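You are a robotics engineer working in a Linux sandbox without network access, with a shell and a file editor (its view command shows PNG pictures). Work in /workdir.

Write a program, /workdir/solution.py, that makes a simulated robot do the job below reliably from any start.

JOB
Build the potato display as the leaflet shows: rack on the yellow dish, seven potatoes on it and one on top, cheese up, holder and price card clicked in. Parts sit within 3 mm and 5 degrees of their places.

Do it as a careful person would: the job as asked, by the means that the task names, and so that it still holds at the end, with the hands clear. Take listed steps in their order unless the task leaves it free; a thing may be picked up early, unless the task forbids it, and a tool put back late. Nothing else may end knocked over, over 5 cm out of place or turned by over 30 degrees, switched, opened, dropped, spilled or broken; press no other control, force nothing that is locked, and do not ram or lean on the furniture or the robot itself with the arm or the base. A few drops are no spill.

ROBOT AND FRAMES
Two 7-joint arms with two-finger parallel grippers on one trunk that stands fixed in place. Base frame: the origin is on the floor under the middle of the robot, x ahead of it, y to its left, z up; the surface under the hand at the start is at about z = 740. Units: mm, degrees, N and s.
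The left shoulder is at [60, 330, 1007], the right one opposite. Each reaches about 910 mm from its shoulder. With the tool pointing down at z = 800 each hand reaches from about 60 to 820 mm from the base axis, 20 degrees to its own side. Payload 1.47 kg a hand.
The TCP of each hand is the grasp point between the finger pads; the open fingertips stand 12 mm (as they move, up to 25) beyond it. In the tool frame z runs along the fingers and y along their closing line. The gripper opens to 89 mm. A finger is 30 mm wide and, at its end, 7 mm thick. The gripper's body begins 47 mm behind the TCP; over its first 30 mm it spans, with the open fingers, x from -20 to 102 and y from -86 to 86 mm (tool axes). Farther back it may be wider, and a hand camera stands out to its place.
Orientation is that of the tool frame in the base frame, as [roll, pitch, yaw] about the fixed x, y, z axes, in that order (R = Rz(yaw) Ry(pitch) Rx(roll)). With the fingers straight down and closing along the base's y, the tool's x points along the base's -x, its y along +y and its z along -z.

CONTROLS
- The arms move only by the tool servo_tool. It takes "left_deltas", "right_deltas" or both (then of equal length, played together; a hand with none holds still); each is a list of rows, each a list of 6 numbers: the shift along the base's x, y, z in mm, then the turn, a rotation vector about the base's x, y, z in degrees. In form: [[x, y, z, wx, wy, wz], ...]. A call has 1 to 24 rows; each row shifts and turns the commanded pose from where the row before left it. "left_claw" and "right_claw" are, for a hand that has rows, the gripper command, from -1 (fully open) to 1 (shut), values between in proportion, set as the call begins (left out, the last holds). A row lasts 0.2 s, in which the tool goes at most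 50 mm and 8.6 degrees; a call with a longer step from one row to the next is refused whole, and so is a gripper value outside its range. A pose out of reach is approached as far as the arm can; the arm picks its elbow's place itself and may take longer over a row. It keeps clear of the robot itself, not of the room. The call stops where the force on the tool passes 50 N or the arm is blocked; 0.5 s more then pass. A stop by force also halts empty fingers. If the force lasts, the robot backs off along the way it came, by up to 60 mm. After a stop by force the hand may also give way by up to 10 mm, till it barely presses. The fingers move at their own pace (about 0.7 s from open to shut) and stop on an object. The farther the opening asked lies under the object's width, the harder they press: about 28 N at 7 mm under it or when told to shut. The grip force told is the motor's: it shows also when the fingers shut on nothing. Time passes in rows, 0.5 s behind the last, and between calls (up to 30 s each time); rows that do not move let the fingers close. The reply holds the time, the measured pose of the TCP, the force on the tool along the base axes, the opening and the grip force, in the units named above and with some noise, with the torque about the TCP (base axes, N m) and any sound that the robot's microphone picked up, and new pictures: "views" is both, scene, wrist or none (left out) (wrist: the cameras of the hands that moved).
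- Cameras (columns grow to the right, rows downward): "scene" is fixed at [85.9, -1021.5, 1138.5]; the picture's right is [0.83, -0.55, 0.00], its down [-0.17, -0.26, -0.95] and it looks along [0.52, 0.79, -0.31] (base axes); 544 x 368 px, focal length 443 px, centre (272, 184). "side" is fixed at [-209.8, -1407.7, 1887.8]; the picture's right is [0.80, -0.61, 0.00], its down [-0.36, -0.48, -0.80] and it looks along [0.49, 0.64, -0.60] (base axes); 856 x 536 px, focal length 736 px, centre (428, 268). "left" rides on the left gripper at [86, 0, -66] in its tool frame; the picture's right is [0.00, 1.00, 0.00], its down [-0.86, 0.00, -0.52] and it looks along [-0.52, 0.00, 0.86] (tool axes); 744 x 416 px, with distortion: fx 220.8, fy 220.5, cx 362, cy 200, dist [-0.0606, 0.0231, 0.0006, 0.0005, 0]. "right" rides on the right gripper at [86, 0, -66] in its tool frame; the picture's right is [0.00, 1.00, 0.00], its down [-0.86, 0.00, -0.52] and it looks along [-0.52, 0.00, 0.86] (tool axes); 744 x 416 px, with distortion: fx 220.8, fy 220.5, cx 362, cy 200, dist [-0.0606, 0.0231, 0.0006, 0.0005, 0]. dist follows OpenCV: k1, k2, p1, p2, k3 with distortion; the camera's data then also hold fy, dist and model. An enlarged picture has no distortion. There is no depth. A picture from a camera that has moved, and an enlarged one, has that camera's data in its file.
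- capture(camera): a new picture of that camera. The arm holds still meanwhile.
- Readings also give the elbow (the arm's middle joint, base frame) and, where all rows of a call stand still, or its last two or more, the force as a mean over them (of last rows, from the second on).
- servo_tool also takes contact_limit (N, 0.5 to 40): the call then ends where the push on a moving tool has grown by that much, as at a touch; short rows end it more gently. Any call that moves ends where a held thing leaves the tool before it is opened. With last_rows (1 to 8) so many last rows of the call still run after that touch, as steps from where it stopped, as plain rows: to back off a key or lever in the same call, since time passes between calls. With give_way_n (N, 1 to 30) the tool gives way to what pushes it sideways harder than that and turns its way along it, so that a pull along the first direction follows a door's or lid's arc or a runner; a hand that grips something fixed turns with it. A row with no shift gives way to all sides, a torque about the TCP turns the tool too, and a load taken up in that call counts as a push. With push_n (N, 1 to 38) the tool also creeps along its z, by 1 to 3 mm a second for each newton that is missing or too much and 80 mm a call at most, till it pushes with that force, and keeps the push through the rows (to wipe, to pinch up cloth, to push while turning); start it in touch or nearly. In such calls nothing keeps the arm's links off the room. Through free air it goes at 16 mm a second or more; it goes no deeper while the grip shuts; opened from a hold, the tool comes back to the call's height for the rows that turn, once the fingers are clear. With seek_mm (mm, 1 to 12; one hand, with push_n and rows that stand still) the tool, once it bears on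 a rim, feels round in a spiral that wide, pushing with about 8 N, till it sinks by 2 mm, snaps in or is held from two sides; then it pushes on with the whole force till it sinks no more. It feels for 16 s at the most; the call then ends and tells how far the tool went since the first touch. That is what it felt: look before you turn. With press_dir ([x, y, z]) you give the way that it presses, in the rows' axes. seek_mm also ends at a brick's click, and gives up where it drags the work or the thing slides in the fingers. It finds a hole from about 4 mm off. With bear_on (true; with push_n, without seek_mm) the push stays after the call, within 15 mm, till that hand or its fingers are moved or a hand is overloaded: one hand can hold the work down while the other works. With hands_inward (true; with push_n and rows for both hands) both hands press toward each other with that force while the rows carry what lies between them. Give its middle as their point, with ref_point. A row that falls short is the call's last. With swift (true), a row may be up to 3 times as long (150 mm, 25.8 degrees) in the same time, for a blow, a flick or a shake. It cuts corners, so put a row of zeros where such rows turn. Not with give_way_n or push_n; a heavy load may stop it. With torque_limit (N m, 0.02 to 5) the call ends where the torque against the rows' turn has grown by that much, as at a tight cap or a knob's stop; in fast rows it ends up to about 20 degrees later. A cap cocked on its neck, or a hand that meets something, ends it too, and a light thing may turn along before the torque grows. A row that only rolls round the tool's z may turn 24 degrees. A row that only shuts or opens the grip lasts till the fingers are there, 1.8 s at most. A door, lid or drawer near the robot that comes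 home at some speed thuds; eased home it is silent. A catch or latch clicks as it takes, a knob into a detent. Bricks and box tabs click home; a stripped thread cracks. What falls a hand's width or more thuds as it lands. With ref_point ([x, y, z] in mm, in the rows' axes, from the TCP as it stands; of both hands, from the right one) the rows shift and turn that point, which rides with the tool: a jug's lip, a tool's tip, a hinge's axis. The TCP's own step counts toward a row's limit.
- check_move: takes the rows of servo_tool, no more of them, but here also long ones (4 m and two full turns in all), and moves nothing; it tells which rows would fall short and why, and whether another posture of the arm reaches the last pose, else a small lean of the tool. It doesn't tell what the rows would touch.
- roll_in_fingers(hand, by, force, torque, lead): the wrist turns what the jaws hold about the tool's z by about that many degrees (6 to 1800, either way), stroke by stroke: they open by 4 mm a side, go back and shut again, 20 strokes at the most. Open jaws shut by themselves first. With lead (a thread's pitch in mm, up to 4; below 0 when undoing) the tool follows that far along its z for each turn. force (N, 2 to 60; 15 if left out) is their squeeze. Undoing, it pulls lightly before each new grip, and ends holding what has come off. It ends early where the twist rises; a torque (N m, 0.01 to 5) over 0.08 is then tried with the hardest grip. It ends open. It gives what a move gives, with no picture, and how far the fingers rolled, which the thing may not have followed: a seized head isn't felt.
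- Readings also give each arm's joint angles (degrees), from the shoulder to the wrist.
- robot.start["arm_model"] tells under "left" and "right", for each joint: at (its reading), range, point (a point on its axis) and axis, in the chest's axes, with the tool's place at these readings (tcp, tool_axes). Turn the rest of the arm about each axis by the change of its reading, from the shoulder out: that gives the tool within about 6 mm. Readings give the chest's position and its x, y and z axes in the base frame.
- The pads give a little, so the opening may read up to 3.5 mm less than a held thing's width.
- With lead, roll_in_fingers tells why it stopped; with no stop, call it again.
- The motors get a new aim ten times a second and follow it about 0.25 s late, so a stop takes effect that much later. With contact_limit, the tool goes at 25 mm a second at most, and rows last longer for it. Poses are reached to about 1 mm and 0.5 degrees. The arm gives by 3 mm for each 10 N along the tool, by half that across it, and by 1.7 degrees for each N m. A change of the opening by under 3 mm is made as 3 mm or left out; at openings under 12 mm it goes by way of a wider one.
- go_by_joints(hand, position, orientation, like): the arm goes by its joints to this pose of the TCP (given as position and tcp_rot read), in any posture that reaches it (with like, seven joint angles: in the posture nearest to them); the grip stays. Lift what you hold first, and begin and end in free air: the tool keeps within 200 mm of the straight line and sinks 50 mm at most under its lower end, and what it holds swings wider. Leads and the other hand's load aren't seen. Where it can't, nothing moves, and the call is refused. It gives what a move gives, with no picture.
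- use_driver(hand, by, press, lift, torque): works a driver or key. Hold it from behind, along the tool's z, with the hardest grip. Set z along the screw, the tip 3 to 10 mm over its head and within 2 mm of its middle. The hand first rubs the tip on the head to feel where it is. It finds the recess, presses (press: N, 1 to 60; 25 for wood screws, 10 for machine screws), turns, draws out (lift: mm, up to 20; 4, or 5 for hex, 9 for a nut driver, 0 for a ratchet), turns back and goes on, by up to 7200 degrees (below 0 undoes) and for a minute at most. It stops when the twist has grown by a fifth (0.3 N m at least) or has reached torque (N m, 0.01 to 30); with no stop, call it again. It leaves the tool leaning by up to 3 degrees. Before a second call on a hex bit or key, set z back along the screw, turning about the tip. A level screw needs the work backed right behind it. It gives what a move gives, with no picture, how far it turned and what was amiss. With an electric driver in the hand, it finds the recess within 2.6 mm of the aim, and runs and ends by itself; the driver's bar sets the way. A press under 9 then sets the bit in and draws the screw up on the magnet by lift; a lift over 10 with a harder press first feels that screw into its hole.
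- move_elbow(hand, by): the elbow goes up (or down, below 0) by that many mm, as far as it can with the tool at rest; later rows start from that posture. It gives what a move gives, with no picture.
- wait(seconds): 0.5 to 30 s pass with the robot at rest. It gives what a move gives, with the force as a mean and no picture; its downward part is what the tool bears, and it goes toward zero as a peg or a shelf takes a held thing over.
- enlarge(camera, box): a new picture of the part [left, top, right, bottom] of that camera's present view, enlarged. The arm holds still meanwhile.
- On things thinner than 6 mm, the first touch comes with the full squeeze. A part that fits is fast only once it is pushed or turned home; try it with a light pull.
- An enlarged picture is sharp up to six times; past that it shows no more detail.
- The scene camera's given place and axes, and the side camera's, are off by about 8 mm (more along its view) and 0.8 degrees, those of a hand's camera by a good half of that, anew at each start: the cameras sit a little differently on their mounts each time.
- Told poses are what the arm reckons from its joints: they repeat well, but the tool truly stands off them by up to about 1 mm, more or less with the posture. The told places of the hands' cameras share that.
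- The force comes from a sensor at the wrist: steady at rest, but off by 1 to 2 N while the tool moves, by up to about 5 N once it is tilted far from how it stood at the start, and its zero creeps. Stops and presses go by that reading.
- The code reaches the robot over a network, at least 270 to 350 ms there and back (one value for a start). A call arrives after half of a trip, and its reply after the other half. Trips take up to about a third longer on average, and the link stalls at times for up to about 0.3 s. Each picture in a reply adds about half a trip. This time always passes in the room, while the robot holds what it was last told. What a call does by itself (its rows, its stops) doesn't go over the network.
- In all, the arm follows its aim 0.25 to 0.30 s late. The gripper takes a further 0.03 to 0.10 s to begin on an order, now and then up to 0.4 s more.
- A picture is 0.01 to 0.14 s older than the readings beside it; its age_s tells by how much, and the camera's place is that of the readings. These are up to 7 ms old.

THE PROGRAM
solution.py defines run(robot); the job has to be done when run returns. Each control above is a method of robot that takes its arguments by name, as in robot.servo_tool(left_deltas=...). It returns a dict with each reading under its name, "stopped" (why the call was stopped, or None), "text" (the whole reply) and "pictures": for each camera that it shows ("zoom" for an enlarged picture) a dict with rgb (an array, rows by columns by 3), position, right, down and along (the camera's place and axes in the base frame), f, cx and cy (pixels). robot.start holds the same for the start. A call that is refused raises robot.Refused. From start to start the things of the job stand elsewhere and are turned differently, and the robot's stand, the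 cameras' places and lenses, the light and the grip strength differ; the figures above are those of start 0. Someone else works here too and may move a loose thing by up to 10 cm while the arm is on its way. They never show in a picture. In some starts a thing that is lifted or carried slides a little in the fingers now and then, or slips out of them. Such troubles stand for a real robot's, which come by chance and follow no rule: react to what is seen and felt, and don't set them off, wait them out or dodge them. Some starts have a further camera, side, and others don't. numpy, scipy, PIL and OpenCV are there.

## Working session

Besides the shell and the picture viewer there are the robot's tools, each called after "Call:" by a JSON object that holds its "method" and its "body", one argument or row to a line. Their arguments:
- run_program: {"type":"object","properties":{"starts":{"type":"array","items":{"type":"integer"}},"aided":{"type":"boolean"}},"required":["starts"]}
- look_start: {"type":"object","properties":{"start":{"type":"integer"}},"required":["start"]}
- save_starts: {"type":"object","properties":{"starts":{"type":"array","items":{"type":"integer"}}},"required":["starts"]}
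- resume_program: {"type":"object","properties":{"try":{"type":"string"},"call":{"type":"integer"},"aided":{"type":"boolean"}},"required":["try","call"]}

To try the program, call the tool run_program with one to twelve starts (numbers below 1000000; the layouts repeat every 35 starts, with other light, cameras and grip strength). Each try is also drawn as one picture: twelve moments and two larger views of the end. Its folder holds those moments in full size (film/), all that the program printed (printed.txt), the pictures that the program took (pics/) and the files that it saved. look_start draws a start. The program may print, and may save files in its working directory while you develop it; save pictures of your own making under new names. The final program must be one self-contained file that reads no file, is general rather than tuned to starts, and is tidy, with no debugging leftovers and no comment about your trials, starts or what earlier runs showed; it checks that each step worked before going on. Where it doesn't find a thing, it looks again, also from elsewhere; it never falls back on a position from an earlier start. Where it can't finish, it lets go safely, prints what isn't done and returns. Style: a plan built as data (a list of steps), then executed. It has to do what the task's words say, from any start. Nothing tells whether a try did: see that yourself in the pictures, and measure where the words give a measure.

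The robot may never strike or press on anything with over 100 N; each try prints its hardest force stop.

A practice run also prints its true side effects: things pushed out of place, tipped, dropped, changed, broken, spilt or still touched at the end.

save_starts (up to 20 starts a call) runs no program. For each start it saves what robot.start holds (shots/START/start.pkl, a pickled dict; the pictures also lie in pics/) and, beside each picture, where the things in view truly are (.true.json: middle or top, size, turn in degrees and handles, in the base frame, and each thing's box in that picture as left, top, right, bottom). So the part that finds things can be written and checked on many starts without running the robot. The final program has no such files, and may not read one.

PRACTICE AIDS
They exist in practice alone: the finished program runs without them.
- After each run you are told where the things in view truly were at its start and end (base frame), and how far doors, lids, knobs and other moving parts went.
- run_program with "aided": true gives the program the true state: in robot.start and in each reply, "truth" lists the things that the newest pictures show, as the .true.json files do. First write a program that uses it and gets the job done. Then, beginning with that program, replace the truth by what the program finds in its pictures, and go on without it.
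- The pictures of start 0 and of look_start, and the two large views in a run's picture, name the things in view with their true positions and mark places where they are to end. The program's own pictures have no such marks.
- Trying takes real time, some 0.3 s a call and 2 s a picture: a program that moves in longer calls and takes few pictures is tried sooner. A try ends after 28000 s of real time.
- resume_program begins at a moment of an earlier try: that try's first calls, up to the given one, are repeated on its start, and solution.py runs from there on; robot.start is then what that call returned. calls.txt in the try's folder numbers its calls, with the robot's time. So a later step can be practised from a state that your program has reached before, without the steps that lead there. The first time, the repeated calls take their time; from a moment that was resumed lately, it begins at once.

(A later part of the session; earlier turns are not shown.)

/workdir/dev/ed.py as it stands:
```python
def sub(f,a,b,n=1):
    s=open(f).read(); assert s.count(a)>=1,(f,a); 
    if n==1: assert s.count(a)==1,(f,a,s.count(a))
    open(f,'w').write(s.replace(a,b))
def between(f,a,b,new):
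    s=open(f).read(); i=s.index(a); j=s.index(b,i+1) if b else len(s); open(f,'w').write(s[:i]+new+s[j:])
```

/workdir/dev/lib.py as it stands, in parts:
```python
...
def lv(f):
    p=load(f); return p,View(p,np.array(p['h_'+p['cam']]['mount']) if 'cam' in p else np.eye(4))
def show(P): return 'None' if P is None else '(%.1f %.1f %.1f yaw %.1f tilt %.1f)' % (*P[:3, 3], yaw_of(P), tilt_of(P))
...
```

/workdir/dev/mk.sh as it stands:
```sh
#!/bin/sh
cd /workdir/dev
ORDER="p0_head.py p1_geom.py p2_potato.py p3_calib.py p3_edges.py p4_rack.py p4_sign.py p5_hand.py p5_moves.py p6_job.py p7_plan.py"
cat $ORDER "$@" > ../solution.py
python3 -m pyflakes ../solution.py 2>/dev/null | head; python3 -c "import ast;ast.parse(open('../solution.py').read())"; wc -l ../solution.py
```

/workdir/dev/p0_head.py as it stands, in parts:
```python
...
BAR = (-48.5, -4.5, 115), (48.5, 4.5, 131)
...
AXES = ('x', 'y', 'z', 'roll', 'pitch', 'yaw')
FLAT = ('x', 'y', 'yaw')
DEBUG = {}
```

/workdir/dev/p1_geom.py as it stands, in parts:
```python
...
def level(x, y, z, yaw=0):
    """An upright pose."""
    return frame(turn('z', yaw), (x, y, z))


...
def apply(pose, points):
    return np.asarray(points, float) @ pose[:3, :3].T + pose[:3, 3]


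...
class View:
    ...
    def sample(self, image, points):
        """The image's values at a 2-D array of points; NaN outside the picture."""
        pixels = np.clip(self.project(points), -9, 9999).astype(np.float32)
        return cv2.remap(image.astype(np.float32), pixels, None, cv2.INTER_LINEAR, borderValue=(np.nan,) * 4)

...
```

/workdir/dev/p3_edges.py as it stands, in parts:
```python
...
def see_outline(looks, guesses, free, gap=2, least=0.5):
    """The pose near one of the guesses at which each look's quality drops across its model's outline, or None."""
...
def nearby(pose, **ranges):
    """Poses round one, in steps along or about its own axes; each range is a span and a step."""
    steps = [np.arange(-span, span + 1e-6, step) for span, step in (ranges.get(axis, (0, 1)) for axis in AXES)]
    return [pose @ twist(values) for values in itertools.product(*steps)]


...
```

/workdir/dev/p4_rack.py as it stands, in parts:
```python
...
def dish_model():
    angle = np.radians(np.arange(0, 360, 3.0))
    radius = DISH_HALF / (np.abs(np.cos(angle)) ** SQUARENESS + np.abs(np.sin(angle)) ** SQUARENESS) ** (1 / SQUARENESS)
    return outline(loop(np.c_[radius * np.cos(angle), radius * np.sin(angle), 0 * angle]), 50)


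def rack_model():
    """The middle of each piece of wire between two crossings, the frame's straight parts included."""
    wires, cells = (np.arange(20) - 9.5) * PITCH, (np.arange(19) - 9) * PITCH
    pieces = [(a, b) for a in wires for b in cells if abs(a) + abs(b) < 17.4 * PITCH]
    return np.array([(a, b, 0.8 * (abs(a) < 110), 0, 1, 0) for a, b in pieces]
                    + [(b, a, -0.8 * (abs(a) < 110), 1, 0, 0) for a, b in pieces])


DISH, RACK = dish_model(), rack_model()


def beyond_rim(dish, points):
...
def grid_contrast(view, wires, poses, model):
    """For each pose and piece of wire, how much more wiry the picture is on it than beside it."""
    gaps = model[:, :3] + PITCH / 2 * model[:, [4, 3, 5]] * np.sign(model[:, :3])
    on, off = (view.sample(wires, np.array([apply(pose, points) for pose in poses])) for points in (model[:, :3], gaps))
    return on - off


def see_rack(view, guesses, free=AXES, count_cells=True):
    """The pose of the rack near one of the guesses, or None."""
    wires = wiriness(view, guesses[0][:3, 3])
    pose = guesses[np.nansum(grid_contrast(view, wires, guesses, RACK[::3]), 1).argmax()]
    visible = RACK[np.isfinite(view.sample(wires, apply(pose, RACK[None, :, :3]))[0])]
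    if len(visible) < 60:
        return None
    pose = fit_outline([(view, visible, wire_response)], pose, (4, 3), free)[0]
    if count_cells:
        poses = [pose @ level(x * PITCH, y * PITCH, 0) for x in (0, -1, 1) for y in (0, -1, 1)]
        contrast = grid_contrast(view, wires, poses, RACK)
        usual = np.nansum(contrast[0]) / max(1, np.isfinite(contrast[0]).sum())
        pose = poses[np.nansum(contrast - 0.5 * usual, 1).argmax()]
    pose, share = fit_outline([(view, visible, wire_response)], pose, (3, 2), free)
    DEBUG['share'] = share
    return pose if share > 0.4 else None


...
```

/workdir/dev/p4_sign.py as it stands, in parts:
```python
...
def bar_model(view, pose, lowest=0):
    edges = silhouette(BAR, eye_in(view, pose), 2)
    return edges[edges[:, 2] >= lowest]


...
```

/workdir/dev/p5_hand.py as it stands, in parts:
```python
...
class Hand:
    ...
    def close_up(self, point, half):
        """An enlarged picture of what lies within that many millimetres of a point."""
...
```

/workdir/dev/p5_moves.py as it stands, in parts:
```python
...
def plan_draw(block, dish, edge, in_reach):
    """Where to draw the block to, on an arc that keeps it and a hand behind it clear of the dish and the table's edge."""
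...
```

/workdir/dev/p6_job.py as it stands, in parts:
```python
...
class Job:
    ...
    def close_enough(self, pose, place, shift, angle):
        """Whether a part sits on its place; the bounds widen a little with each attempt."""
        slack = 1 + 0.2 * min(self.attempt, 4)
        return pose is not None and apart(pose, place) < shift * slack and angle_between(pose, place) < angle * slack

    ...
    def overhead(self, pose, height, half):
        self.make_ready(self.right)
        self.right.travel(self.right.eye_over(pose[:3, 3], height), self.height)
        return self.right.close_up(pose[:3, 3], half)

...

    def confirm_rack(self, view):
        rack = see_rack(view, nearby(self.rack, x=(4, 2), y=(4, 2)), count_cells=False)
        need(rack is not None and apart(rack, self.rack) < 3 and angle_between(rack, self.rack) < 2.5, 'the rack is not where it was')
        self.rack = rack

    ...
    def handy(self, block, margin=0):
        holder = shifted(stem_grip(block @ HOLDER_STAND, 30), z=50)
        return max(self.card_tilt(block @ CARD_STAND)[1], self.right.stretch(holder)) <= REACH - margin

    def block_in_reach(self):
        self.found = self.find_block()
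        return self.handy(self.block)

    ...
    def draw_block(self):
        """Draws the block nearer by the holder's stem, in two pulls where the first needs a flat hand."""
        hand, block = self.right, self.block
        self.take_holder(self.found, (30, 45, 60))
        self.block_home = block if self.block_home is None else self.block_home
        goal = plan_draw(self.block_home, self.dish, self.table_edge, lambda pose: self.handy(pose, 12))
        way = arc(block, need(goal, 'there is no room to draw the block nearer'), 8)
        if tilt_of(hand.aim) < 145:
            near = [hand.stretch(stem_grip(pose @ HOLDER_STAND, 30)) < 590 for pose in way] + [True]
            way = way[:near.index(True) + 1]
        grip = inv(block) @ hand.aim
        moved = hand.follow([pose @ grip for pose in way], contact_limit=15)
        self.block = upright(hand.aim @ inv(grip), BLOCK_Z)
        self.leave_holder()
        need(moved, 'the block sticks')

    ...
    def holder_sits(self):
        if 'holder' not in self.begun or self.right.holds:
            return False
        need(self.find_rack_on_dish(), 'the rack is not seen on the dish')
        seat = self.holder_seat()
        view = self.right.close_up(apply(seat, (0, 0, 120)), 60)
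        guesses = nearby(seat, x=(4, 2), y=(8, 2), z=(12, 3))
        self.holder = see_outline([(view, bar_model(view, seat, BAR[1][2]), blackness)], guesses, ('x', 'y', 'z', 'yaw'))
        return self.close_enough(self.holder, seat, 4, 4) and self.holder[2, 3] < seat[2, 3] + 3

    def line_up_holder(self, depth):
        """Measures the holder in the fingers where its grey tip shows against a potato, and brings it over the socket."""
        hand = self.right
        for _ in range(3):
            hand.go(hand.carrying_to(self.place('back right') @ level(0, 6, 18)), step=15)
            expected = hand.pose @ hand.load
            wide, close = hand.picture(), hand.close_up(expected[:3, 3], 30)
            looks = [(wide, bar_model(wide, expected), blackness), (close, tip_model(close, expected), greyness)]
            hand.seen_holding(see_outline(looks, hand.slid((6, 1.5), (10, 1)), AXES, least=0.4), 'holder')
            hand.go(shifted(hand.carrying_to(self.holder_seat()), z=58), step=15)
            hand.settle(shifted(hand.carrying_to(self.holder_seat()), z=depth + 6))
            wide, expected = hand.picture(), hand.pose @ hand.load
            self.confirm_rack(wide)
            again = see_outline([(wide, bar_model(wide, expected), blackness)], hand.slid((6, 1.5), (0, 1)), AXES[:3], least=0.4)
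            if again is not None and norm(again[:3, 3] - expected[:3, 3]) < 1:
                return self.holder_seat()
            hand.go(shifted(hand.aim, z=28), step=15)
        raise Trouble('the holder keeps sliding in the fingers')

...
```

```bash
cd /workdir/dev; cat util.py | head -50; python3 -c "
from lib import *
from PIL import Image
a=[Image.open('../runs/016_start2/'+n) for n in ('026_lineupholder_rw.png','028_lineupholder_rw.png')]
im=Image.new('RGB',(744,832)); im.paste(a[0],(0,0)); im.paste(a[1],(0,416)); im.save('/tmp/a.png')
"
```

```text
import json, glob, pickle, os
import numpy as np, cv2
from PIL import Image
def load(path):
    path=path.replace('.png','').replace('.json','')
    d=json.load(open(path+'.json'))
    for k in ('position','right','down','along','dist'):
        if k in d: d[k]=np.array(d[k],float)
    d['rgb']=np.array(Image.open(path+'.png').convert('RGB'))
    return d
def Rcam(p):
    R=np.array([p['right'],p['down'],p['along']],float)
    u,s,vt=np.linalg.svd(R); return u@vt
def K(p): return np.array([[p['f'],0,p['cx']],[0,p.get('fy',p['f']),p['cy']],[0,0,1.]])
def proj(p,X):
    X=np.atleast_2d(np.asarray(X,float)); c=(X-p['position'])@Rcam(p).T
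    x=c[:,0]/c[:,2]; y=c[:,1]/c[:,2]
    if p.get('dist') is not None:
        k1,k2,p1,p2,k3=p['dist']; r2=x*x+y*y; g=1+k1*r2+k2*r2*r2+k3*r2**3
        x,y=x*g+2*p1*x*y+p2*(r2+2*x*x), y*g+p1*(r2+2*y*y)+2*p2*x*y
    return np.c_[p['f']*x+p['cx'],p.get('fy',p['f'])*y+p['cy']]
def rays(p,uv):
    uv=np.atleast_2d(np.asarray(uv,float))
    d=p.get('dist')
    n=cv2.undistortPointsIter(uv.reshape(-1,1,2),K(p),None if d is None else np.array(d),None,None,(3,50,1e-9)).reshape(-1,2)
    r=np.c_[n,np.ones(len(n))]@Rcam(p)
    return r/np.linalg.norm(r,axis=1,keepdims=True)
def back(p,uv,z):
    r=rays(p,uv); t=(z-p['position'][2])/r[:,2]
    return p['position']+r*t[:,None]
def tri(obs):
    A=np.zeros((3,3)); b=np.zeros(3)
    for p,uv in obs:
        r=rays(p,uv)[0]; M=np.eye(3)-np.outer(r,r); A+=M; b+=M@p['position']
    return np.linalg.solve(A,b)
def sheet(ims,cols,out,scale=1.0):
    ims=[Image.open(i).convert('RGB') if isinstance(i,str) else Image.fromarray(i) for i in ims]
    if scale!=1: ims=[i.resize((int(i.width*scale),int(i.height*scale)),Image.LANCZOS) for i in ims]
    w=max(i.width for i in ims); h=max(i.height for i in ims)
    W=Image.new('RGB',(w*cols,h*((len(ims)+cols-1)//cols)))
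    for k,i in enumerate(ims): W.paste(i,((k%cols)*w,(k//cols)*h))
    W.save(out)
def truth(s):
    things={}
    for f in glob.glob(f'/workdir/shots/{s}/pics/*.true.json'):
        for t in json.load(open(f))['things']: things[(t['name'],tuple(t['centre']))]=t
    return list(things.values())
```

View /tmp/a.png

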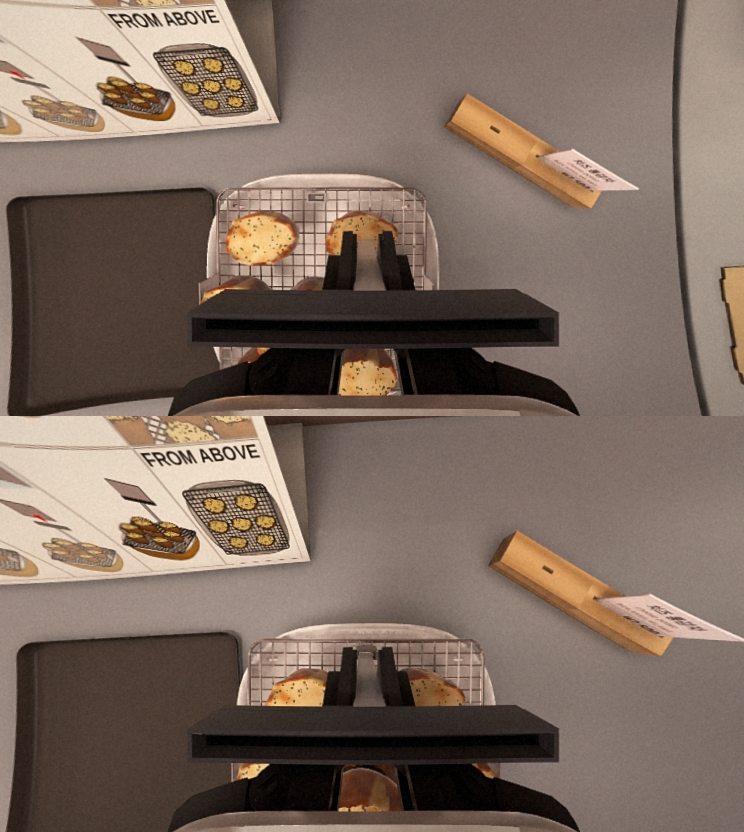

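```bash
cd /workdir/dev; cat > /tmp/e.py <<'E'
from ed import *
sub('p4_rack.py','''DISH, RACK = dish_model(), rack_model()
''','''DISH, RACK = dish_model(), rack_model()
RACK_REAR = RACK[(RACK[:, 1] > 75) & (np.abs(RACK[:, 0]) > 28)]
''')
sub('p4_rack.py','def see_rack(view, guesses, free=AXES, count_cells=True):','def see_rack(view, guesses, free=AXES, count_cells=True, model=RACK):')
sub('p4_rack.py','''grid_contrast(view, wires, guesses, RACK[::3]), 1).argmax()]
    visible = RACK[np.isfinite(view.sample(wires, apply(pose, RACK[None, :, :3]))[0])]
    if len(visible) < 60:''','''grid_contrast(view, wires, guesses, model[::3]), 1).argmax()]
    visible = model[np.isfinite(view.sample(wires, apply(pose, model[None, :, :3]))[0])]
    if len(visible) < 30:''')
sub('p6_job.py','''    def confirm_rack(self, view):
        rack = see_rack(view, nearby(self.rack, x=(4, 2), y=(4, 2)), count_cells=False)''','''    def confirm_rack(self, view, free=AXES, model=RACK):
        rack = see_rack(view, nearby(self.rack, x=(4, 2), y=(4, 2)), free, False, model)''')
sub('p6_job.py','self.confirm_rack(wide)','self.confirm_rack(wide, FLAT, RACK_REAR)')
between('p6_job.py','''        view = self.right.close_up(apply(seat, (0, 0, 120)), 60)''','''        return self.close_enough(self.holder''','''        guesses = nearby(seat, x=(4, 2), y=(8, 2), z=(12, 3))
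        for height in (170, 240):
            view = self.overhead(seat @ level(0, 0, 125), height, 60)
            self.holder = see_outline([(view, bar_model(view, seat, BAR[1][2]), blackness)], guesses, ('x', 'y', 'z', 'yaw'))
            if self.holder is not None:
                break
''')
sub('p6_job.py','''        goal = plan_draw(self.block_home, self.dish, self.table_edge, lambda pose: self.handy(pose, 12))
''','''        goals = (plan_draw(self.block_home, self.dish, self.table_edge, lambda pose: self.handy(pose, margin))
                 for margin in (24, 10))
        goal = next((goal for goal in goals if goal is not None), None)
''')
sub('p6_job.py','return self.handy(self.block)','return self.handy(self.block, 0 if self.block_home is None else -4)')
E
PYTHONPATH=. python3 /tmp/e.py; python3 - <<'E'
from lib import *
for run,n in (('016_start2','028_lineupholder_rw'),):
    p,v=lv(f'../runs/{run}/{n}')
    R=np.array(p['job']['rack'])
    r=see_rack(v,nearby(R,x=(4,2),y=(4,2)),FLAT,False,RACK_REAR); print(show(R),show(r),DEBUG['share'],len(RACK_REAR))
for f in glob.glob('../runs/01[34]*/*lineupholder_rw.json'):
    p,v=lv(f)
    R=np.array(p['job']['rack'])
    r=see_rack(v,nearby(R,x=(4,2),y=(4,2)),FLAT,False,RACK_REAR); print(f,show(R),show(r),DEBUG['share'],len(RACK_REAR))
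E
cat t_plan.py
```

```text
(635.8 -228.3 815.6 yaw -94.0 tilt 0.4) (635.5 -228.3 815.6 yaw -93.9 tilt 0.4) 0.868421052631579 92
../runs/013_start0/114_lineupholder_rw.json (574.9 -184.8 814.9 yaw -93.2 tilt 0.5) (574.6 -185.6 814.9 yaw -93.0 tilt 0.5) 0.76 92
../runs/013_start0/112_lineupholder_rw.json (574.9 -184.8 814.9 yaw -93.2 tilt 0.5) (574.8 -185.2 814.9 yaw -93.0 tilt 0.5) 0.7391304347826086 92
from lib import *
class H(Hand):
    def __init__(s,n): s.shoulder=np.array(SHOULDERS[n],float)
R=H('right')
for s in range(20):
    T=truth(s); g=lambda n:[t for t in T if t['name']==n][0]
    d=g('square yellow dish'); h=g('card holder'); c=g('cheese potato price card'); k=g('potato rack')
    D=level(*d['centre'][:2],811,wrap(d['yaw'],90)-90); B=level(*((np.array(h['centre'])+c['centre'])/2)[:2],768,c['yaw'])
    for pull in range(0,100,5):
        K=D@level(0,-pull,4); S=shifted(card_seat(K),z=22)
        G=R.easiest([card_grip(S,t) for t in (25,35,45,55)],REACH-5)
        if R.stretch(G)<=REACH+3: break
    tilt=180-tilt_of(G)
    ok=lambda b:R.stretch(shifted(card_grip(b@CARD_STAND,tilt),z=50))<=REACH-10 and R.stretch(shifted(stem_grip(b@HOLDER_STAND,30),z=50))<=REACH-10
    t=time.time(); W=plan_draw(B,K,k['centre'][1]-140,ok); t=time.time()-t
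    fp=outline(loop([(-115, 22, 0), (115, 22, 0), (115, -22, 0), (70, -130, 0), (-70, -130, 0), (-115, -22, 0)]), 25)[:,:3]
    A=arc(B,W,10); gap=inv(B)@A[0]
    print(s,'pull',pull,'tilt %.0f %.0f'%(tilt,R.stretch(G)),show(B)[:-10],'->',show(W)[:-10],'len',len(A)*10,'slip %.1f'%(gap[0,3]/10),'room %.0f'%min(beyond_rim(K,apply(a,fp)).min() for a in A),'miny %.0f edge %.0f'%(min(apply(a,fp)[:,1].min() for a in A),k['centre'][1]-140),'stem',[round(R.stretch(stem_grip(B@HOLDER_STAND,t))) for t in (30,45,60)],'%.1fs'%t)
```

```bash
cd /workdir/dev; ./mk.sh dbg.py; df -h /workdir | tail -1; du -sh ../runs
```

```text
1739 ../solution.py
/dev/vda        252G  2.8G   79G   4% /
1.2G	../runs
```

Call:
{"method": "run_program", "body": {
  "starts": [1,4,5,6,7,10,12,14],
  "aided": true
}}

```text
start 1: the program ran to its end; ended at 1113 s after 773 calls; force stops 0; side effects: none; picture: runs/017_start1/film.png
truly, at the start (base frame, mm): square yellow dish middle [597.0, -164.0, 776.0], turned -87.0 degrees; potato rack middle [484.0, -495.0, 765.0], turned 53.0 degrees; cheese potato middle [528.0, 66.0, 764.0], turned -176.0 degrees; cheese potato middle [528.0, 152.0, 764.0], turned 177.0 degrees; cheese potato middle [525.0, 235.0, 764.0], turned 2.0 degrees; cheese potato middle [626.0, 67.0, 764.0], turned -179.0 degrees; cheese potato middle [623.0, 150.0, 764.0], turned -3.0 degrees; cheese potato middle [625.0, 239.0, 764.0], turned -174.0 degrees; cheese potato middle [723.0, 65.0, 764.0], turned 5.0 degrees; cheese potato middle [724.0, 154.0, 764.0], turned 179.0 degrees; card holder middle [818.0, -361.0, 811.0], turned -66.0 degrees; cheese potato price card middle [866.0, -465.0, 781.0], turned -66.0 degrees; dark baking tray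 middle [625.0, 152.0, 746.0], turned -89.0 degrees; uncapped kale pouch middle [557.0, 400.0, 806.0], turned -87.0 degrees
truly, at the end (base frame, mm): square yellow dish middle [597.0, -164.0, 776.0], turned -87.0 degrees; potato rack middle [597.0, -164.0, 820.0], turned -87.0 degrees; cheese potato middle [668.0, -207.0, 835.0], turned -88.0 degrees; cheese potato middle [664.0, -111.0, 835.0], turned -87.0 degrees; cheese potato middle [595.0, -163.0, 835.0], turned -87.0 degrees; cheese potato middle [600.0, -239.0, 835.0], turned -87.0 degrees; cheese potato middle [592.0, -86.0, 835.0], turned -88.0 degrees; cheese potato middle [524.0, -118.0, 835.0], turned -87.0 degrees; cheese potato middle [528.0, -215.0, 835.0], turned -87.0 degrees; cheese potato middle [596.0, -163.0, 874.0], turned -87.0 degrees; card holder middle [705.0, -158.0, 881.0], turned -87.0 degrees; cheese potato price card middle [705.0, -158.0, 969.0], turned -87.0 degrees; uncapped kale pouch middle [557.0, 400.0, 806.0], turned -87.0 degrees; uncapped carrot pouch middle [557.0, 520.0, 806.0], turned -93.0 degrees; uncapped kale pouch middle [627.0, 400.0, 806.0], turned -92.0 degrees; uncapped carrot pouch middle [627.0, 520.0, 806.0], turned -88.0 degrees
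The potato display is built.

start 4: the program ran to its end; ended at 1036 s after 702 calls; force stops 0; side effects: none; picture: runs/017_start4/film.png
truly, at the start (base frame, mm): square yellow dish middle [589.0, -199.0, 776.0], turned -87.0 degrees; potato rack middle [463.0, -528.0, 765.0], turned -51.0 degrees; cheese potato middle [509.0, 53.0, 764.0], turned -171.0 degrees; cheese potato middle [500.0, 139.0, 764.0], turned -178.0 degrees; cheese potato middle [488.0, 221.0, 764.0], turned 7.0 degrees; cheese potato middle [606.0, 64.0, 764.0], turned -174.0 degrees; cheese potato middle [595.0, 146.0, 764.0], turned 2.0 degrees; cheese potato middle [587.0, 235.0, 764.0], turned -169.0 degrees; cheese potato middle [702.0, 71.0, 764.0], turned 10.0 degrees; cheese potato middle [694.0, 160.0, 764.0], turned -176.0 degrees; card holder middle [832.0, -350.0, 811.0], turned -89.0 degrees; cheese potato price card middle [836.0, -465.0, 781.0], turned -89.0 degrees; dark baking tray middle [596.0, 148.0, 746.0], turned -84.0 degrees; uncapped kale pouch middle [557.0, 400.0, 806.0], turned -87.0 degrees
truly, at the end (base frame, mm): square yellow dish middle [589.0, -199.0, 776.0], turned -87.0 degrees; potato rack middle [589.0, -199.0, 820.0], turned -87.0 degrees; cheese potato middle [660.0, -242.0, 835.0], turned -87.0 degrees; cheese potato middle [656.0, -147.0, 835.0], turned -87.0 degrees; cheese potato middle [587.0, -198.0, 835.0], turned -87.0 degrees; cheese potato middle [592.0, -275.0, 835.0], turned -87.0 degrees; cheese potato middle [584.0, -121.0, 835.0], turned -87.0 degrees; cheese potato middle [515.0, -154.0, 835.0], turned -87.0 degrees; cheese potato middle [520.0, -250.0, 835.0], turned -87.0 degrees; cheese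 potato middle [587.0, -198.0, 874.0], turned -87.0 degrees; card holder middle [697.0, -193.0, 881.0], turned -87.0 degrees; cheese potato price card middle [697.0, -192.0, 969.0], turned -87.0 degrees; uncapped kale pouch middle [557.0, 400.0, 806.0], turned -87.0 degrees; uncapped carrot pouch middle [557.0, 520.0, 806.0], turned -93.0 degrees; uncapped kale pouch middle [627.0, 400.0, 806.0], turned -92.0 degrees; uncapped carrot pouch middle [627.0, 520.0, 806.0], turned -88.0 degrees
truly, parts that move: pizza box inner wall turns from 90 (shut) to 0 (open) degrees: 0 at the start, 0 to 0 on the way, 0 at the end; pizza box left front ear turns from 90 (shut) to 0 (open) degrees: -0 at the start, -0 to -0 on the way, -0 at the end
The potato display is built.

start 5: the program ran to its end; ended at 1222 s after 798 calls; force stops 0; side effects: none; picture: runs/017_start5/film.png
truly, at the start (base frame, mm): square yellow dish middle [607.0, -158.0, 776.0], turned -85.0 degrees; potato rack middle [537.0, -483.0, 765.0], turned 26.0 degrees; cheese potato middle [449.0, 87.0, 764.0], turned 177.0 degrees; cheese potato middle [457.0, 173.0, 764.0], turned 170.0 degrees; cheese potato middle [463.0, 255.0, 764.0], turned -5.0 degrees; cheese potato middle [546.0, 77.0, 764.0], turned 174.0 degrees; cheese potato middle [552.0, 160.0, 764.0], turned -10.0 degrees; cheese potato middle [563.0, 249.0, 764.0], turned 179.0 degrees; cheese potato middle [641.0, 65.0, 764.0], turned -2.0 degrees; cheese potato middle [652.0, 153.0, 764.0], turned 172.0 degrees; card holder middle [802.0, -420.0, 811.0], turned -65.0 degrees; cheese potato price card middle [850.0, -524.0, 781.0], turned -65.0 degrees; dark baking tray middle [553.0, 162.0, 746.0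], turned -96.0 degrees; uncapped kale pouch middle [557.0, 400.0, 806.0], turned -87.0 degrees; uncapped kale pouch middle [627.0, 400.0, 806.0], turned -92.0 degrees; uncapped kale pouch middle [697.0, 400.0, 806.0], turned -89.0 degrees
truly, at the end (base frame, mm): square yellow dish middle [607.0, -158.0, 776.0], turned -85.0 degrees; potato rack middle [607.0, -159.0, 820.0], turned -85.0 degrees; cheese potato middle [679.0, -200.0, 835.0], turned -86.0 degrees; cheese potato middle [611.0, -235.0, 835.0], turned -85.0 degrees; cheese potato middle [539.0, -213.0, 835.0], turned -85.0 degrees; cheese potato middle [671.0, -104.0, 835.0], turned -86.0 degrees; cheese potato middle [605.0, -158.0, 835.0], turned -85.0 degrees; cheese potato middle [605.0, -157.0, 874.0], turned -86.0 degrees; cheese potato middle [598.0, -81.0, 835.0], turned -86.0 degrees; cheese potato middle [531.0, -115.0, 835.0], turned -85.0 degrees; card holder middle [715.0, -150.0, 881.0], turned -85.0 degrees; cheese potato price card middle [853.0, -527.0, 792.0], turned -66.0 degrees; uncapped kale pouch middle [557.0, 400.0, 806.0], turned -87.0 degrees; uncapped carrot pouch middle [557.0, 520.0, 806.0], turned -93.0 degrees; uncapped kale pouch middle [627.0, 400.0, 806.0], turned -92.0 degrees; uncapped carrot pouch middle [627.0, 520.0, 806.0], turned -88.0 degrees
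truly, parts that move: pizza box left front ear turns from 90 (shut) to 0 (open) degrees: -0 at the start, -0 to -0 on the way, -0 at the end; pizza box inner wall turns from 90 (shut) to 0 (open) degrees: 0 at the start, 0 to 0 on the way, 0 at the end
price card clicked in: the card is not seen in the block
price card clicked in: the right hand cannot get to where it should
price card clicked in: the right hand cannot get to where it should
price card clicked in: the right hand cannot get to where it should
price card clicked in: the right hand cannot get to where it should
price card clicked in: the right hand cannot get to where it should
Not done: price card clicked in

start 6: the program ran to its end; ended at 1305 s after 879 calls; force stops 0; side effects: none; picture: runs/017_start6/film.png
truly, at the start (base frame, mm): square yellow dish middle [555.0, -167.0, 776.0], turned 70.0 degrees; potato rack middle [568.0, -481.0, 765.0], turned -91.0 degrees; cheese potato middle [526.0, 79.0, 764.0], turned -175.0 degrees; cheese potato middle [523.0, 165.0, 764.0], turned 178.0 degrees; cheese potato middle [517.0, 248.0, 764.0], turned 3.0 degrees; cheese potato middle [624.0, 83.0, 764.0], turned -178.0 degrees; cheese potato middle [619.0, 166.0, 764.0], turned -2.0 degrees; cheese potato middle [617.0, 255.0, 764.0], turned -173.0 degrees; cheese potato middle [720.0, 84.0, 764.0], turned 6.0 degrees; cheese potato middle [719.0, 173.0, 764.0], turned -180.0 degrees; card holder middle [861.0, -382.0, 811.0], turned -85.0 degrees; cheese potato price card middle [872.0, -497.0, 781.0], turned -85.0 degrees; uncapped kale pouch middle [607.0, 400.0, 806.0], turned -87.0 degrees; dark baking tray middle [620.0, 167.0, 746.0], turned -88.0 degrees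; uncapped kale pouch middle [677.0, 400.0, 806.0], turned -92.0 degrees; uncapped carrot pouch middle [607.0, 520.0, 806.0], turned -93.0 degrees
truly, at the end (base frame, mm): square yellow dish middle [555.0, -167.0, 776.0], turned 70.0 degrees; potato rack middle [555.0, -166.0, 820.0], turned -110.0 degrees; cheese potato middle [604.0, -233.0, 835.0], turned -110.0 degrees; cheese potato middle [554.0, -165.0, 874.0], turned -110.0 degrees; cheese potato middle [505.0, -96.0, 835.0], turned -110.0 degrees; cheese potato middle [636.0, -142.0, 835.0], turned -109.0 degrees; cheese potato middle [528.0, -237.0, 835.0], turned -110.0 degrees; cheese potato middle [580.0, -92.0, 835.0], turned -109.0 degrees; cheese potato middle [554.0, -165.0, 835.0], turned -110.0 degrees; cheese potato middle [472.0, -186.0, 835.0], turned -110.0 degrees; card holder middle [657.0, -202.0, 881.0], turned -110.0 degrees; cheese potato price card middle [657.0, -202.0, 969.0], turned -109.0 degrees; uncapped kale pouch middle [607.0, 400.0, 806.0], turned -87.0 degrees; uncapped carrot pouch middle [607.0, 520.0, 806.0], turned -93.0 degrees; uncapped kale pouch middle [677.0, 400.0, 806.0], turned -92.0 degrees; uncapped carrot pouch middle [677.0, 520.0, 806.0], turned -88.0 degrees
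truly, parts that move: pizza box inner wall turns from 90 (shut) to 0 (open) degrees: 0 at the start, 0 to 0 on the way, 0 at the end; pizza box wall top turns from 90 (shut) to 0 (open) degrees: -0 at the start, -0 to -0 on the way, -0 at the end; pizza box front wall turns from 90 (shut) to 0 (open) degrees: -0 at the start, -0 to -0 on the way, -0 at the end; pizza box left front ear turns from 90 (shut) to 0 (open) degrees: -0 at the start, -0 to -0 on the way, -0 at the end
back left potato on the rack: the right hand was stopped
The potato display is built.

start 7: the program ran to its end; ended at 1310 s after 870 calls; force stops 0; side effects: none; picture: runs/017_start7/film.png
truly, at the start (base frame, mm): square yellow dish middle [626.0, -149.0, 776.0], turned -88.0 degrees; potato rack middle [486.0, -444.0, 765.0], turned -175.0 degrees; cheese potato middle [518.0, 94.0, 764.0], turned -176.0 degrees; cheese potato middle [517.0, 180.0, 764.0], turned 177.0 degrees; cheese potato middle [513.0, 263.0, 764.0], turned 2.0 degrees; cheese potato middle [616.0, 97.0, 764.0], turned -179.0 degrees; cheese potato middle [612.0, 179.0, 764.0], turned -3.0 degrees; cheese potato middle [612.0, 269.0, 764.0], turned -174.0 degrees; cheese potato middle [712.0, 95.0, 764.0], turned 5.0 degrees; cheese potato middle [712.0, 185.0, 764.0], turned 179.0 degrees; card holder middle [901.0, -319.0, 811.0], turned -123.0 degrees; cheese potato price card middle [840.0, -416.0, 781.0], turned -123.0 degrees; uncapped kale pouch middle [557.0, 450.0, 806.0], turned -87.0 degrees; dark baking tray middle [613.0, 181.0, 746.0], turned -89.0 degrees; uncapped kale pouch middle [627.0, 450.0, 806.0], turned -92.0 degrees; uncapped kale pouch middle [697.0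, 450.0, 806.0], turned -89.0 degrees
truly, at the end (base frame, mm): square yellow dish middle [626.0, -149.0, 776.0], turned -88.0 degrees; potato rack middle [626.0, -148.0, 820.0], turned -88.0 degrees; cheese potato middle [686.0, -187.0, 835.0], turned -106.0 degrees; cheese potato middle [693.0, -97.0, 835.0], turned -88.0 degrees; cheese potato middle [625.0, -147.0, 835.0], turned -88.0 degrees; cheese potato middle [627.0, -224.0, 835.0], turned -88.0 degrees; cheese potato middle [622.0, -70.0, 835.0], turned -89.0 degrees; cheese potato middle [553.0, -102.0, 835.0], turned -88.0 degrees; cheese potato middle [555.0, -197.0, 835.0], turned -89.0 degrees; cheese potato middle [624.0, -148.0, 874.0], turned -88.0 degrees; card holder middle [734.0, -145.0, 881.0], turned -88.0 degrees; cheese potato price card middle [836.0, -422.0, 781.0], turned -123.0 degrees; uncapped kale pouch middle [557.0, 450.0, 806.0], turned -87.0 degrees; uncapped carrot pouch middle [557.0, 570.0, 806.0], turned -93.0 degrees; uncapped kale pouch middle [627.0, 450.0, 806.0], turned -92.0 degrees; uncapped carrot pouch middle [627.0, 570.0, 806.0], turned -88.0 degrees
truly, parts that move: pizza box inner wall turns from 90 (shut) to 0 (open) degrees: 0 at the start, 0 to 0 on the way, 0 at the end; pizza box wall top turns from 90 (shut) to 0 (open) degrees: -0 at the start, -0 to -0 on the way, -0 at the end; pizza box right front ear turns from 90 (shut) to 0 (open) degrees: -0 at the start, -0 to -0 on the way, -0 at the end
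rack on the dish: the rack is not where it was
price card clicked in: the block is not where it was
price card clicked in: the block is not where it was
price card clicked in: the block is not where it was
price card clicked in: the right hand cannot get to where it should
price card clicked in: the block is not where it was
price card clicked in: the block is not where it was
Not done: price card clicked in

start 10: the program ran to its end; ended at 1158 s after 798 calls; force stops 0; side effects: none; picture: runs/017_start10/film.png
truly, at the start (base frame, mm): square yellow dish middle [636.0, -175.0, 776.0], turned -92.0 degrees; potato rack middle [581.0, -522.0, 765.0], turned 87.0 degrees; cheese potato middle [468.0, 82.0, 764.0], turned 177.0 degrees; cheese potato middle [478.0, 167.0, 764.0], turned 170.0 degrees; cheese potato middle [485.0, 250.0, 764.0], turned -5.0 degrees; cheese potato middle [565.0, 71.0, 764.0], turned 174.0 degrees; cheese potato middle [572.0, 153.0, 764.0], turned -10.0 degrees; cheese potato middle [584.0, 242.0, 764.0], turned 179.0 degrees; cheese potato middle [661.0, 57.0, 764.0], turned -2.0 degrees; cheese potato middle [672.0, 146.0, 764.0], turned 172.0 degrees; card holder middle [850.0, -399.0, 811.0], turned -109.0 degrees; cheese potato price card middle [814.0, -509.0, 781.0], turned -109.0 degrees; dark baking tray middle [574.0, 155.0, 746.0], turned -96.0 degrees; uncapped kale pouch middle [557.0, 400.0, 806.0], turned -87.0 degrees; uncapped kale pouch middle [627.0, 400.0, 806.0], turned -92.0 degrees; uncapped kale pouch middle [697.0, 400.0, 806.0], turned -89.0 degrees
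truly, at the end (base frame, mm): square yellow dish middle [636.0, -175.0, 776.0], turned -92.0 degrees; potato rack middle [637.0, -175.0, 820.0], turned -93.0 degrees; cheese potato middle [702.0, -225.0, 835.0], turned -93.0 degrees; cheese potato middle [632.0, -251.0, 835.0], turned -93.0 degrees; cheese potato middle [563.0, -219.0, 835.0], turned -93.0 degrees; cheese potato middle [707.0, -130.0, 835.0], turned -93.0 degrees; cheese potato middle [635.0, -175.0, 835.0], turned -93.0 degrees; cheese potato middle [636.0, -174.0, 874.0], turned -93.0 degrees; cheese potato middle [639.0, -97.0, 835.0], turned -93.0 degrees; cheese potato middle [568.0, -123.0, 835.0], turned -93.0 degrees; card holder middle [744.0, -180.0, 881.0], turned -93.0 degrees; cheese potato price card middle [744.0, -179.0, 969.0], turned -93.0 degrees; uncapped kale pouch middle [557.0, 400.0, 806.0], turned -87.0 degrees; uncapped carrot pouch middle [557.0, 520.0, 806.0], turned -93.0 degrees; uncapped kale pouch middle [627.0, 400.0, 806.0], turned -92.0 degrees; uncapped carrot pouch middle [627.0, 520.0, 806.0], turned -88.0 degrees
truly, parts that move: pizza box inner wall turns from 90 (shut) to 0 (open) degrees: 0 at the start, 0 to 0 on the way, 0 at the end; pizza box left front ear turns from 90 (shut) to 0 (open) degrees: -0 at the start, -0 to -0 on the way, -0 at the end; pizza box wall top turns from 90 (shut) to 0 (open) degrees: -0 at the start, -0 to -0 on the way, -0 at the end; pizza box front wall turns from 90 (shut) to 0 (open) degrees: -0 at the start, -0 to -0 on the way, -0 at the end
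right potato on the rack: the potato is not where it was
The potato display is built.

start 12: the program ran to its end; ended at 1162 s after 806 calls; force stops 0; side effects: none; picture: runs/017_start12/film.png
truly, at the start (base frame, mm): square yellow dish middle [469.0, -177.0, 776.0], turned 8.0 degrees; potato rack middle [445.0, -517.0, 765.0], turned -108.0 degrees; cheese potato middle [520.0, 58.0, 764.0], turned -176.0 degrees; cheese potato middle [518.0, 144.0, 764.0], turned 177.0 degrees; cheese potato middle [514.0, 226.0, 764.0], turned 2.0 degrees; cheese potato middle [618.0, 60.0, 764.0], turned -179.0 degrees; cheese potato middle [614.0, 142.0, 764.0], turned -3.0 degrees; cheese potato middle [614.0, 232.0, 764.0], turned -174.0 degrees; cheese potato middle [714.0, 58.0, 764.0], turned 5.0 degrees; cheese potato middle [714.0, 148.0, 764.0], turned 179.0 degrees; card holder middle [751.0, -326.0, 811.0], turned -78.0 degrees; cheese potato price card middle [776.0, -438.0, 781.0], turned -78.0 degrees; dark baking tray middle [615.0, 144.0, 746.0], turned -89.0 degrees; uncapped kale pouch middle [557.0, 400.0, 806.0], turned -87.0 degrees; uncapped kale pouch middle [627.0, 400.0, 806.0], turned -92.0 degrees; uncapped kale pouch middle [697.0, 400.0, 806.0], turned -89.0 degrees
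truly, at the end (base frame, mm): square yellow dish middle [469.0, -177.0, 776.0], turned 8.0 degrees; potato rack middle [470.0, -176.0, 820.0], turned -82.0 degrees; cheese potato middle [544.0, -214.0, 835.0], turned -83.0 degrees; cheese potato middle [531.0, -118.0, 835.0], turned -82.0 degrees; cheese potato middle [469.0, -175.0, 835.0], turned -82.0 degrees; cheese potato middle [479.0, -251.0, 835.0], turned -82.0 degrees; cheese potato middle [459.0, -99.0, 835.0], turned -83.0 degrees; cheese potato middle [392.0, -136.0, 835.0], turned -82.0 degrees; cheese potato middle [405.0, -232.0, 835.0], turned -82.0 degrees; cheese potato middle [468.0, -175.0, 874.0], turned -82.0 degrees; card holder middle [577.0, -162.0, 881.0], turned -82.0 degrees; cheese potato price card middle [578.0, -162.0, 969.0], turned -82.0 degrees; uncapped kale pouch middle [557.0, 400.0, 806.0], turned -87.0 degrees; uncapped carrot pouch middle [557.0, 520.0, 806.0], turned -93.0 degrees; uncapped kale pouch middle [627.0, 400.0, 806.0], turned -92.0 degrees; uncapped carrot pouch middle [627.0, 520.0, 806.0], turned -88.0 degrees
truly, parts that move: pizza box inner wall turns from 90 (shut) to 0 (open) degrees: 0 at the start, 0 to 0 on the way, 0 at the end; pizza box wall top turns from 90 (shut) to 0 (open) degrees: -0 at the start, -0 to -0 on the way, -0 at the end; pizza box right front ear turns from 90 (shut) to 0 (open) degrees: -0 at the start, -0 to -0 on the way, -0 at the end; pizza box front wall turns from 90 (shut) to 0 (open) degrees: -0 at the start, -0 to -0 on the way, -0 at the end
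The potato display is built.

start 14: the program ran to its end; ended at 1120 s after 773 calls; force stops 0; side effects: none; picture: runs/017_start14/film.png
truly, at the start (base frame, mm): square yellow dish middle [618.0, -187.0, 776.0], turned -6.0 degrees; potato rack middle [594.0, -505.0, 765.0], turned -80.0 degrees; cheese potato middle [484.0, 66.0, 764.0], turned -177.0 degrees; cheese potato middle [485.0, 152.0, 764.0], turned 176.0 degrees; cheese potato middle [484.0, 235.0, 764.0], turned 1.0 degrees; cheese potato middle [583.0, 65.0, 764.0], turned 180.0 degrees; cheese potato middle [581.0, 148.0, 764.0], turned -4.0 degrees; cheese potato middle [584.0, 237.0, 764.0], turned -175.0 degrees; cheese potato middle [679.0, 61.0, 764.0], turned 4.0 degrees; cheese potato middle [681.0, 150.0, 764.0], turned 178.0 degrees; card holder middle [874.0, -386.0, 811.0], turned -68.0 degrees; cheese potato price card middle [918.0, -492.0, 781.0], turned -68.0 degrees; uncapped kale pouch middle [557.0, 400.0, 806.0], turned -87.0 degrees; dark baking tray middle [582.0, 149.0, 746.0], turned -90.0 degrees; uncapped kale pouch middle [627.0, 400.0, 806.0], turned -92.0 degrees; uncapped carrot pouch middle [557.0, 520.0, 806.0], turned -93.0 degrees
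truly, at the end (base frame, mm): square yellow dish middle [618.0, -187.0, 776.0], turned -6.0 degrees; potato rack middle [618.0, -188.0, 820.0], turned -95.0 degrees; cheese potato middle [682.0, -241.0, 835.0], turned -95.0 degrees; cheese potato middle [691.0, -145.0, 835.0], turned -95.0 degrees; cheese potato middle [617.0, -187.0, 835.0], turned -95.0 degrees; cheese potato middle [610.0, -262.0, 835.0], turned -95.0 degrees; cheese potato middle [623.0, -110.0, 835.0], turned -95.0 degrees; cheese potato middle [552.0, -133.0, 835.0], turned -95.0 degrees; cheese potato middle [543.0, -228.0, 835.0], turned -95.0 degrees; cheese potato middle [616.0, -186.0, 874.0], turned -95.0 degrees; card holder middle [726.0, -198.0, 881.0], turned -96.0 degrees; cheese potato price card middle [727.0, -198.0, 969.0], turned -96.0 degrees; uncapped kale pouch middle [557.0, 400.0, 806.0], turned -87.0 degrees; uncapped carrot pouch middle [557.0, 520.0, 806.0], turned -93.0 degrees; uncapped kale pouch middle [627.0, 400.0, 806.0], turned -92.0 degrees; uncapped carrot pouch middle [627.0, 520.0, 806.0], turned -88.0 degrees
truly, parts that move: pizza box inner wall turns from 90 (shut) to 0 (open) degrees: 0 at the start, 0 to 0 on the way, 0 at the end; pizza box left front ear turns from 90 (shut) to 0 (open) degrees: -0 at the start, -0 to -0 on the way, -0 at the end
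left potato on the rack: the potato is not where it was
The potato display is built.
```

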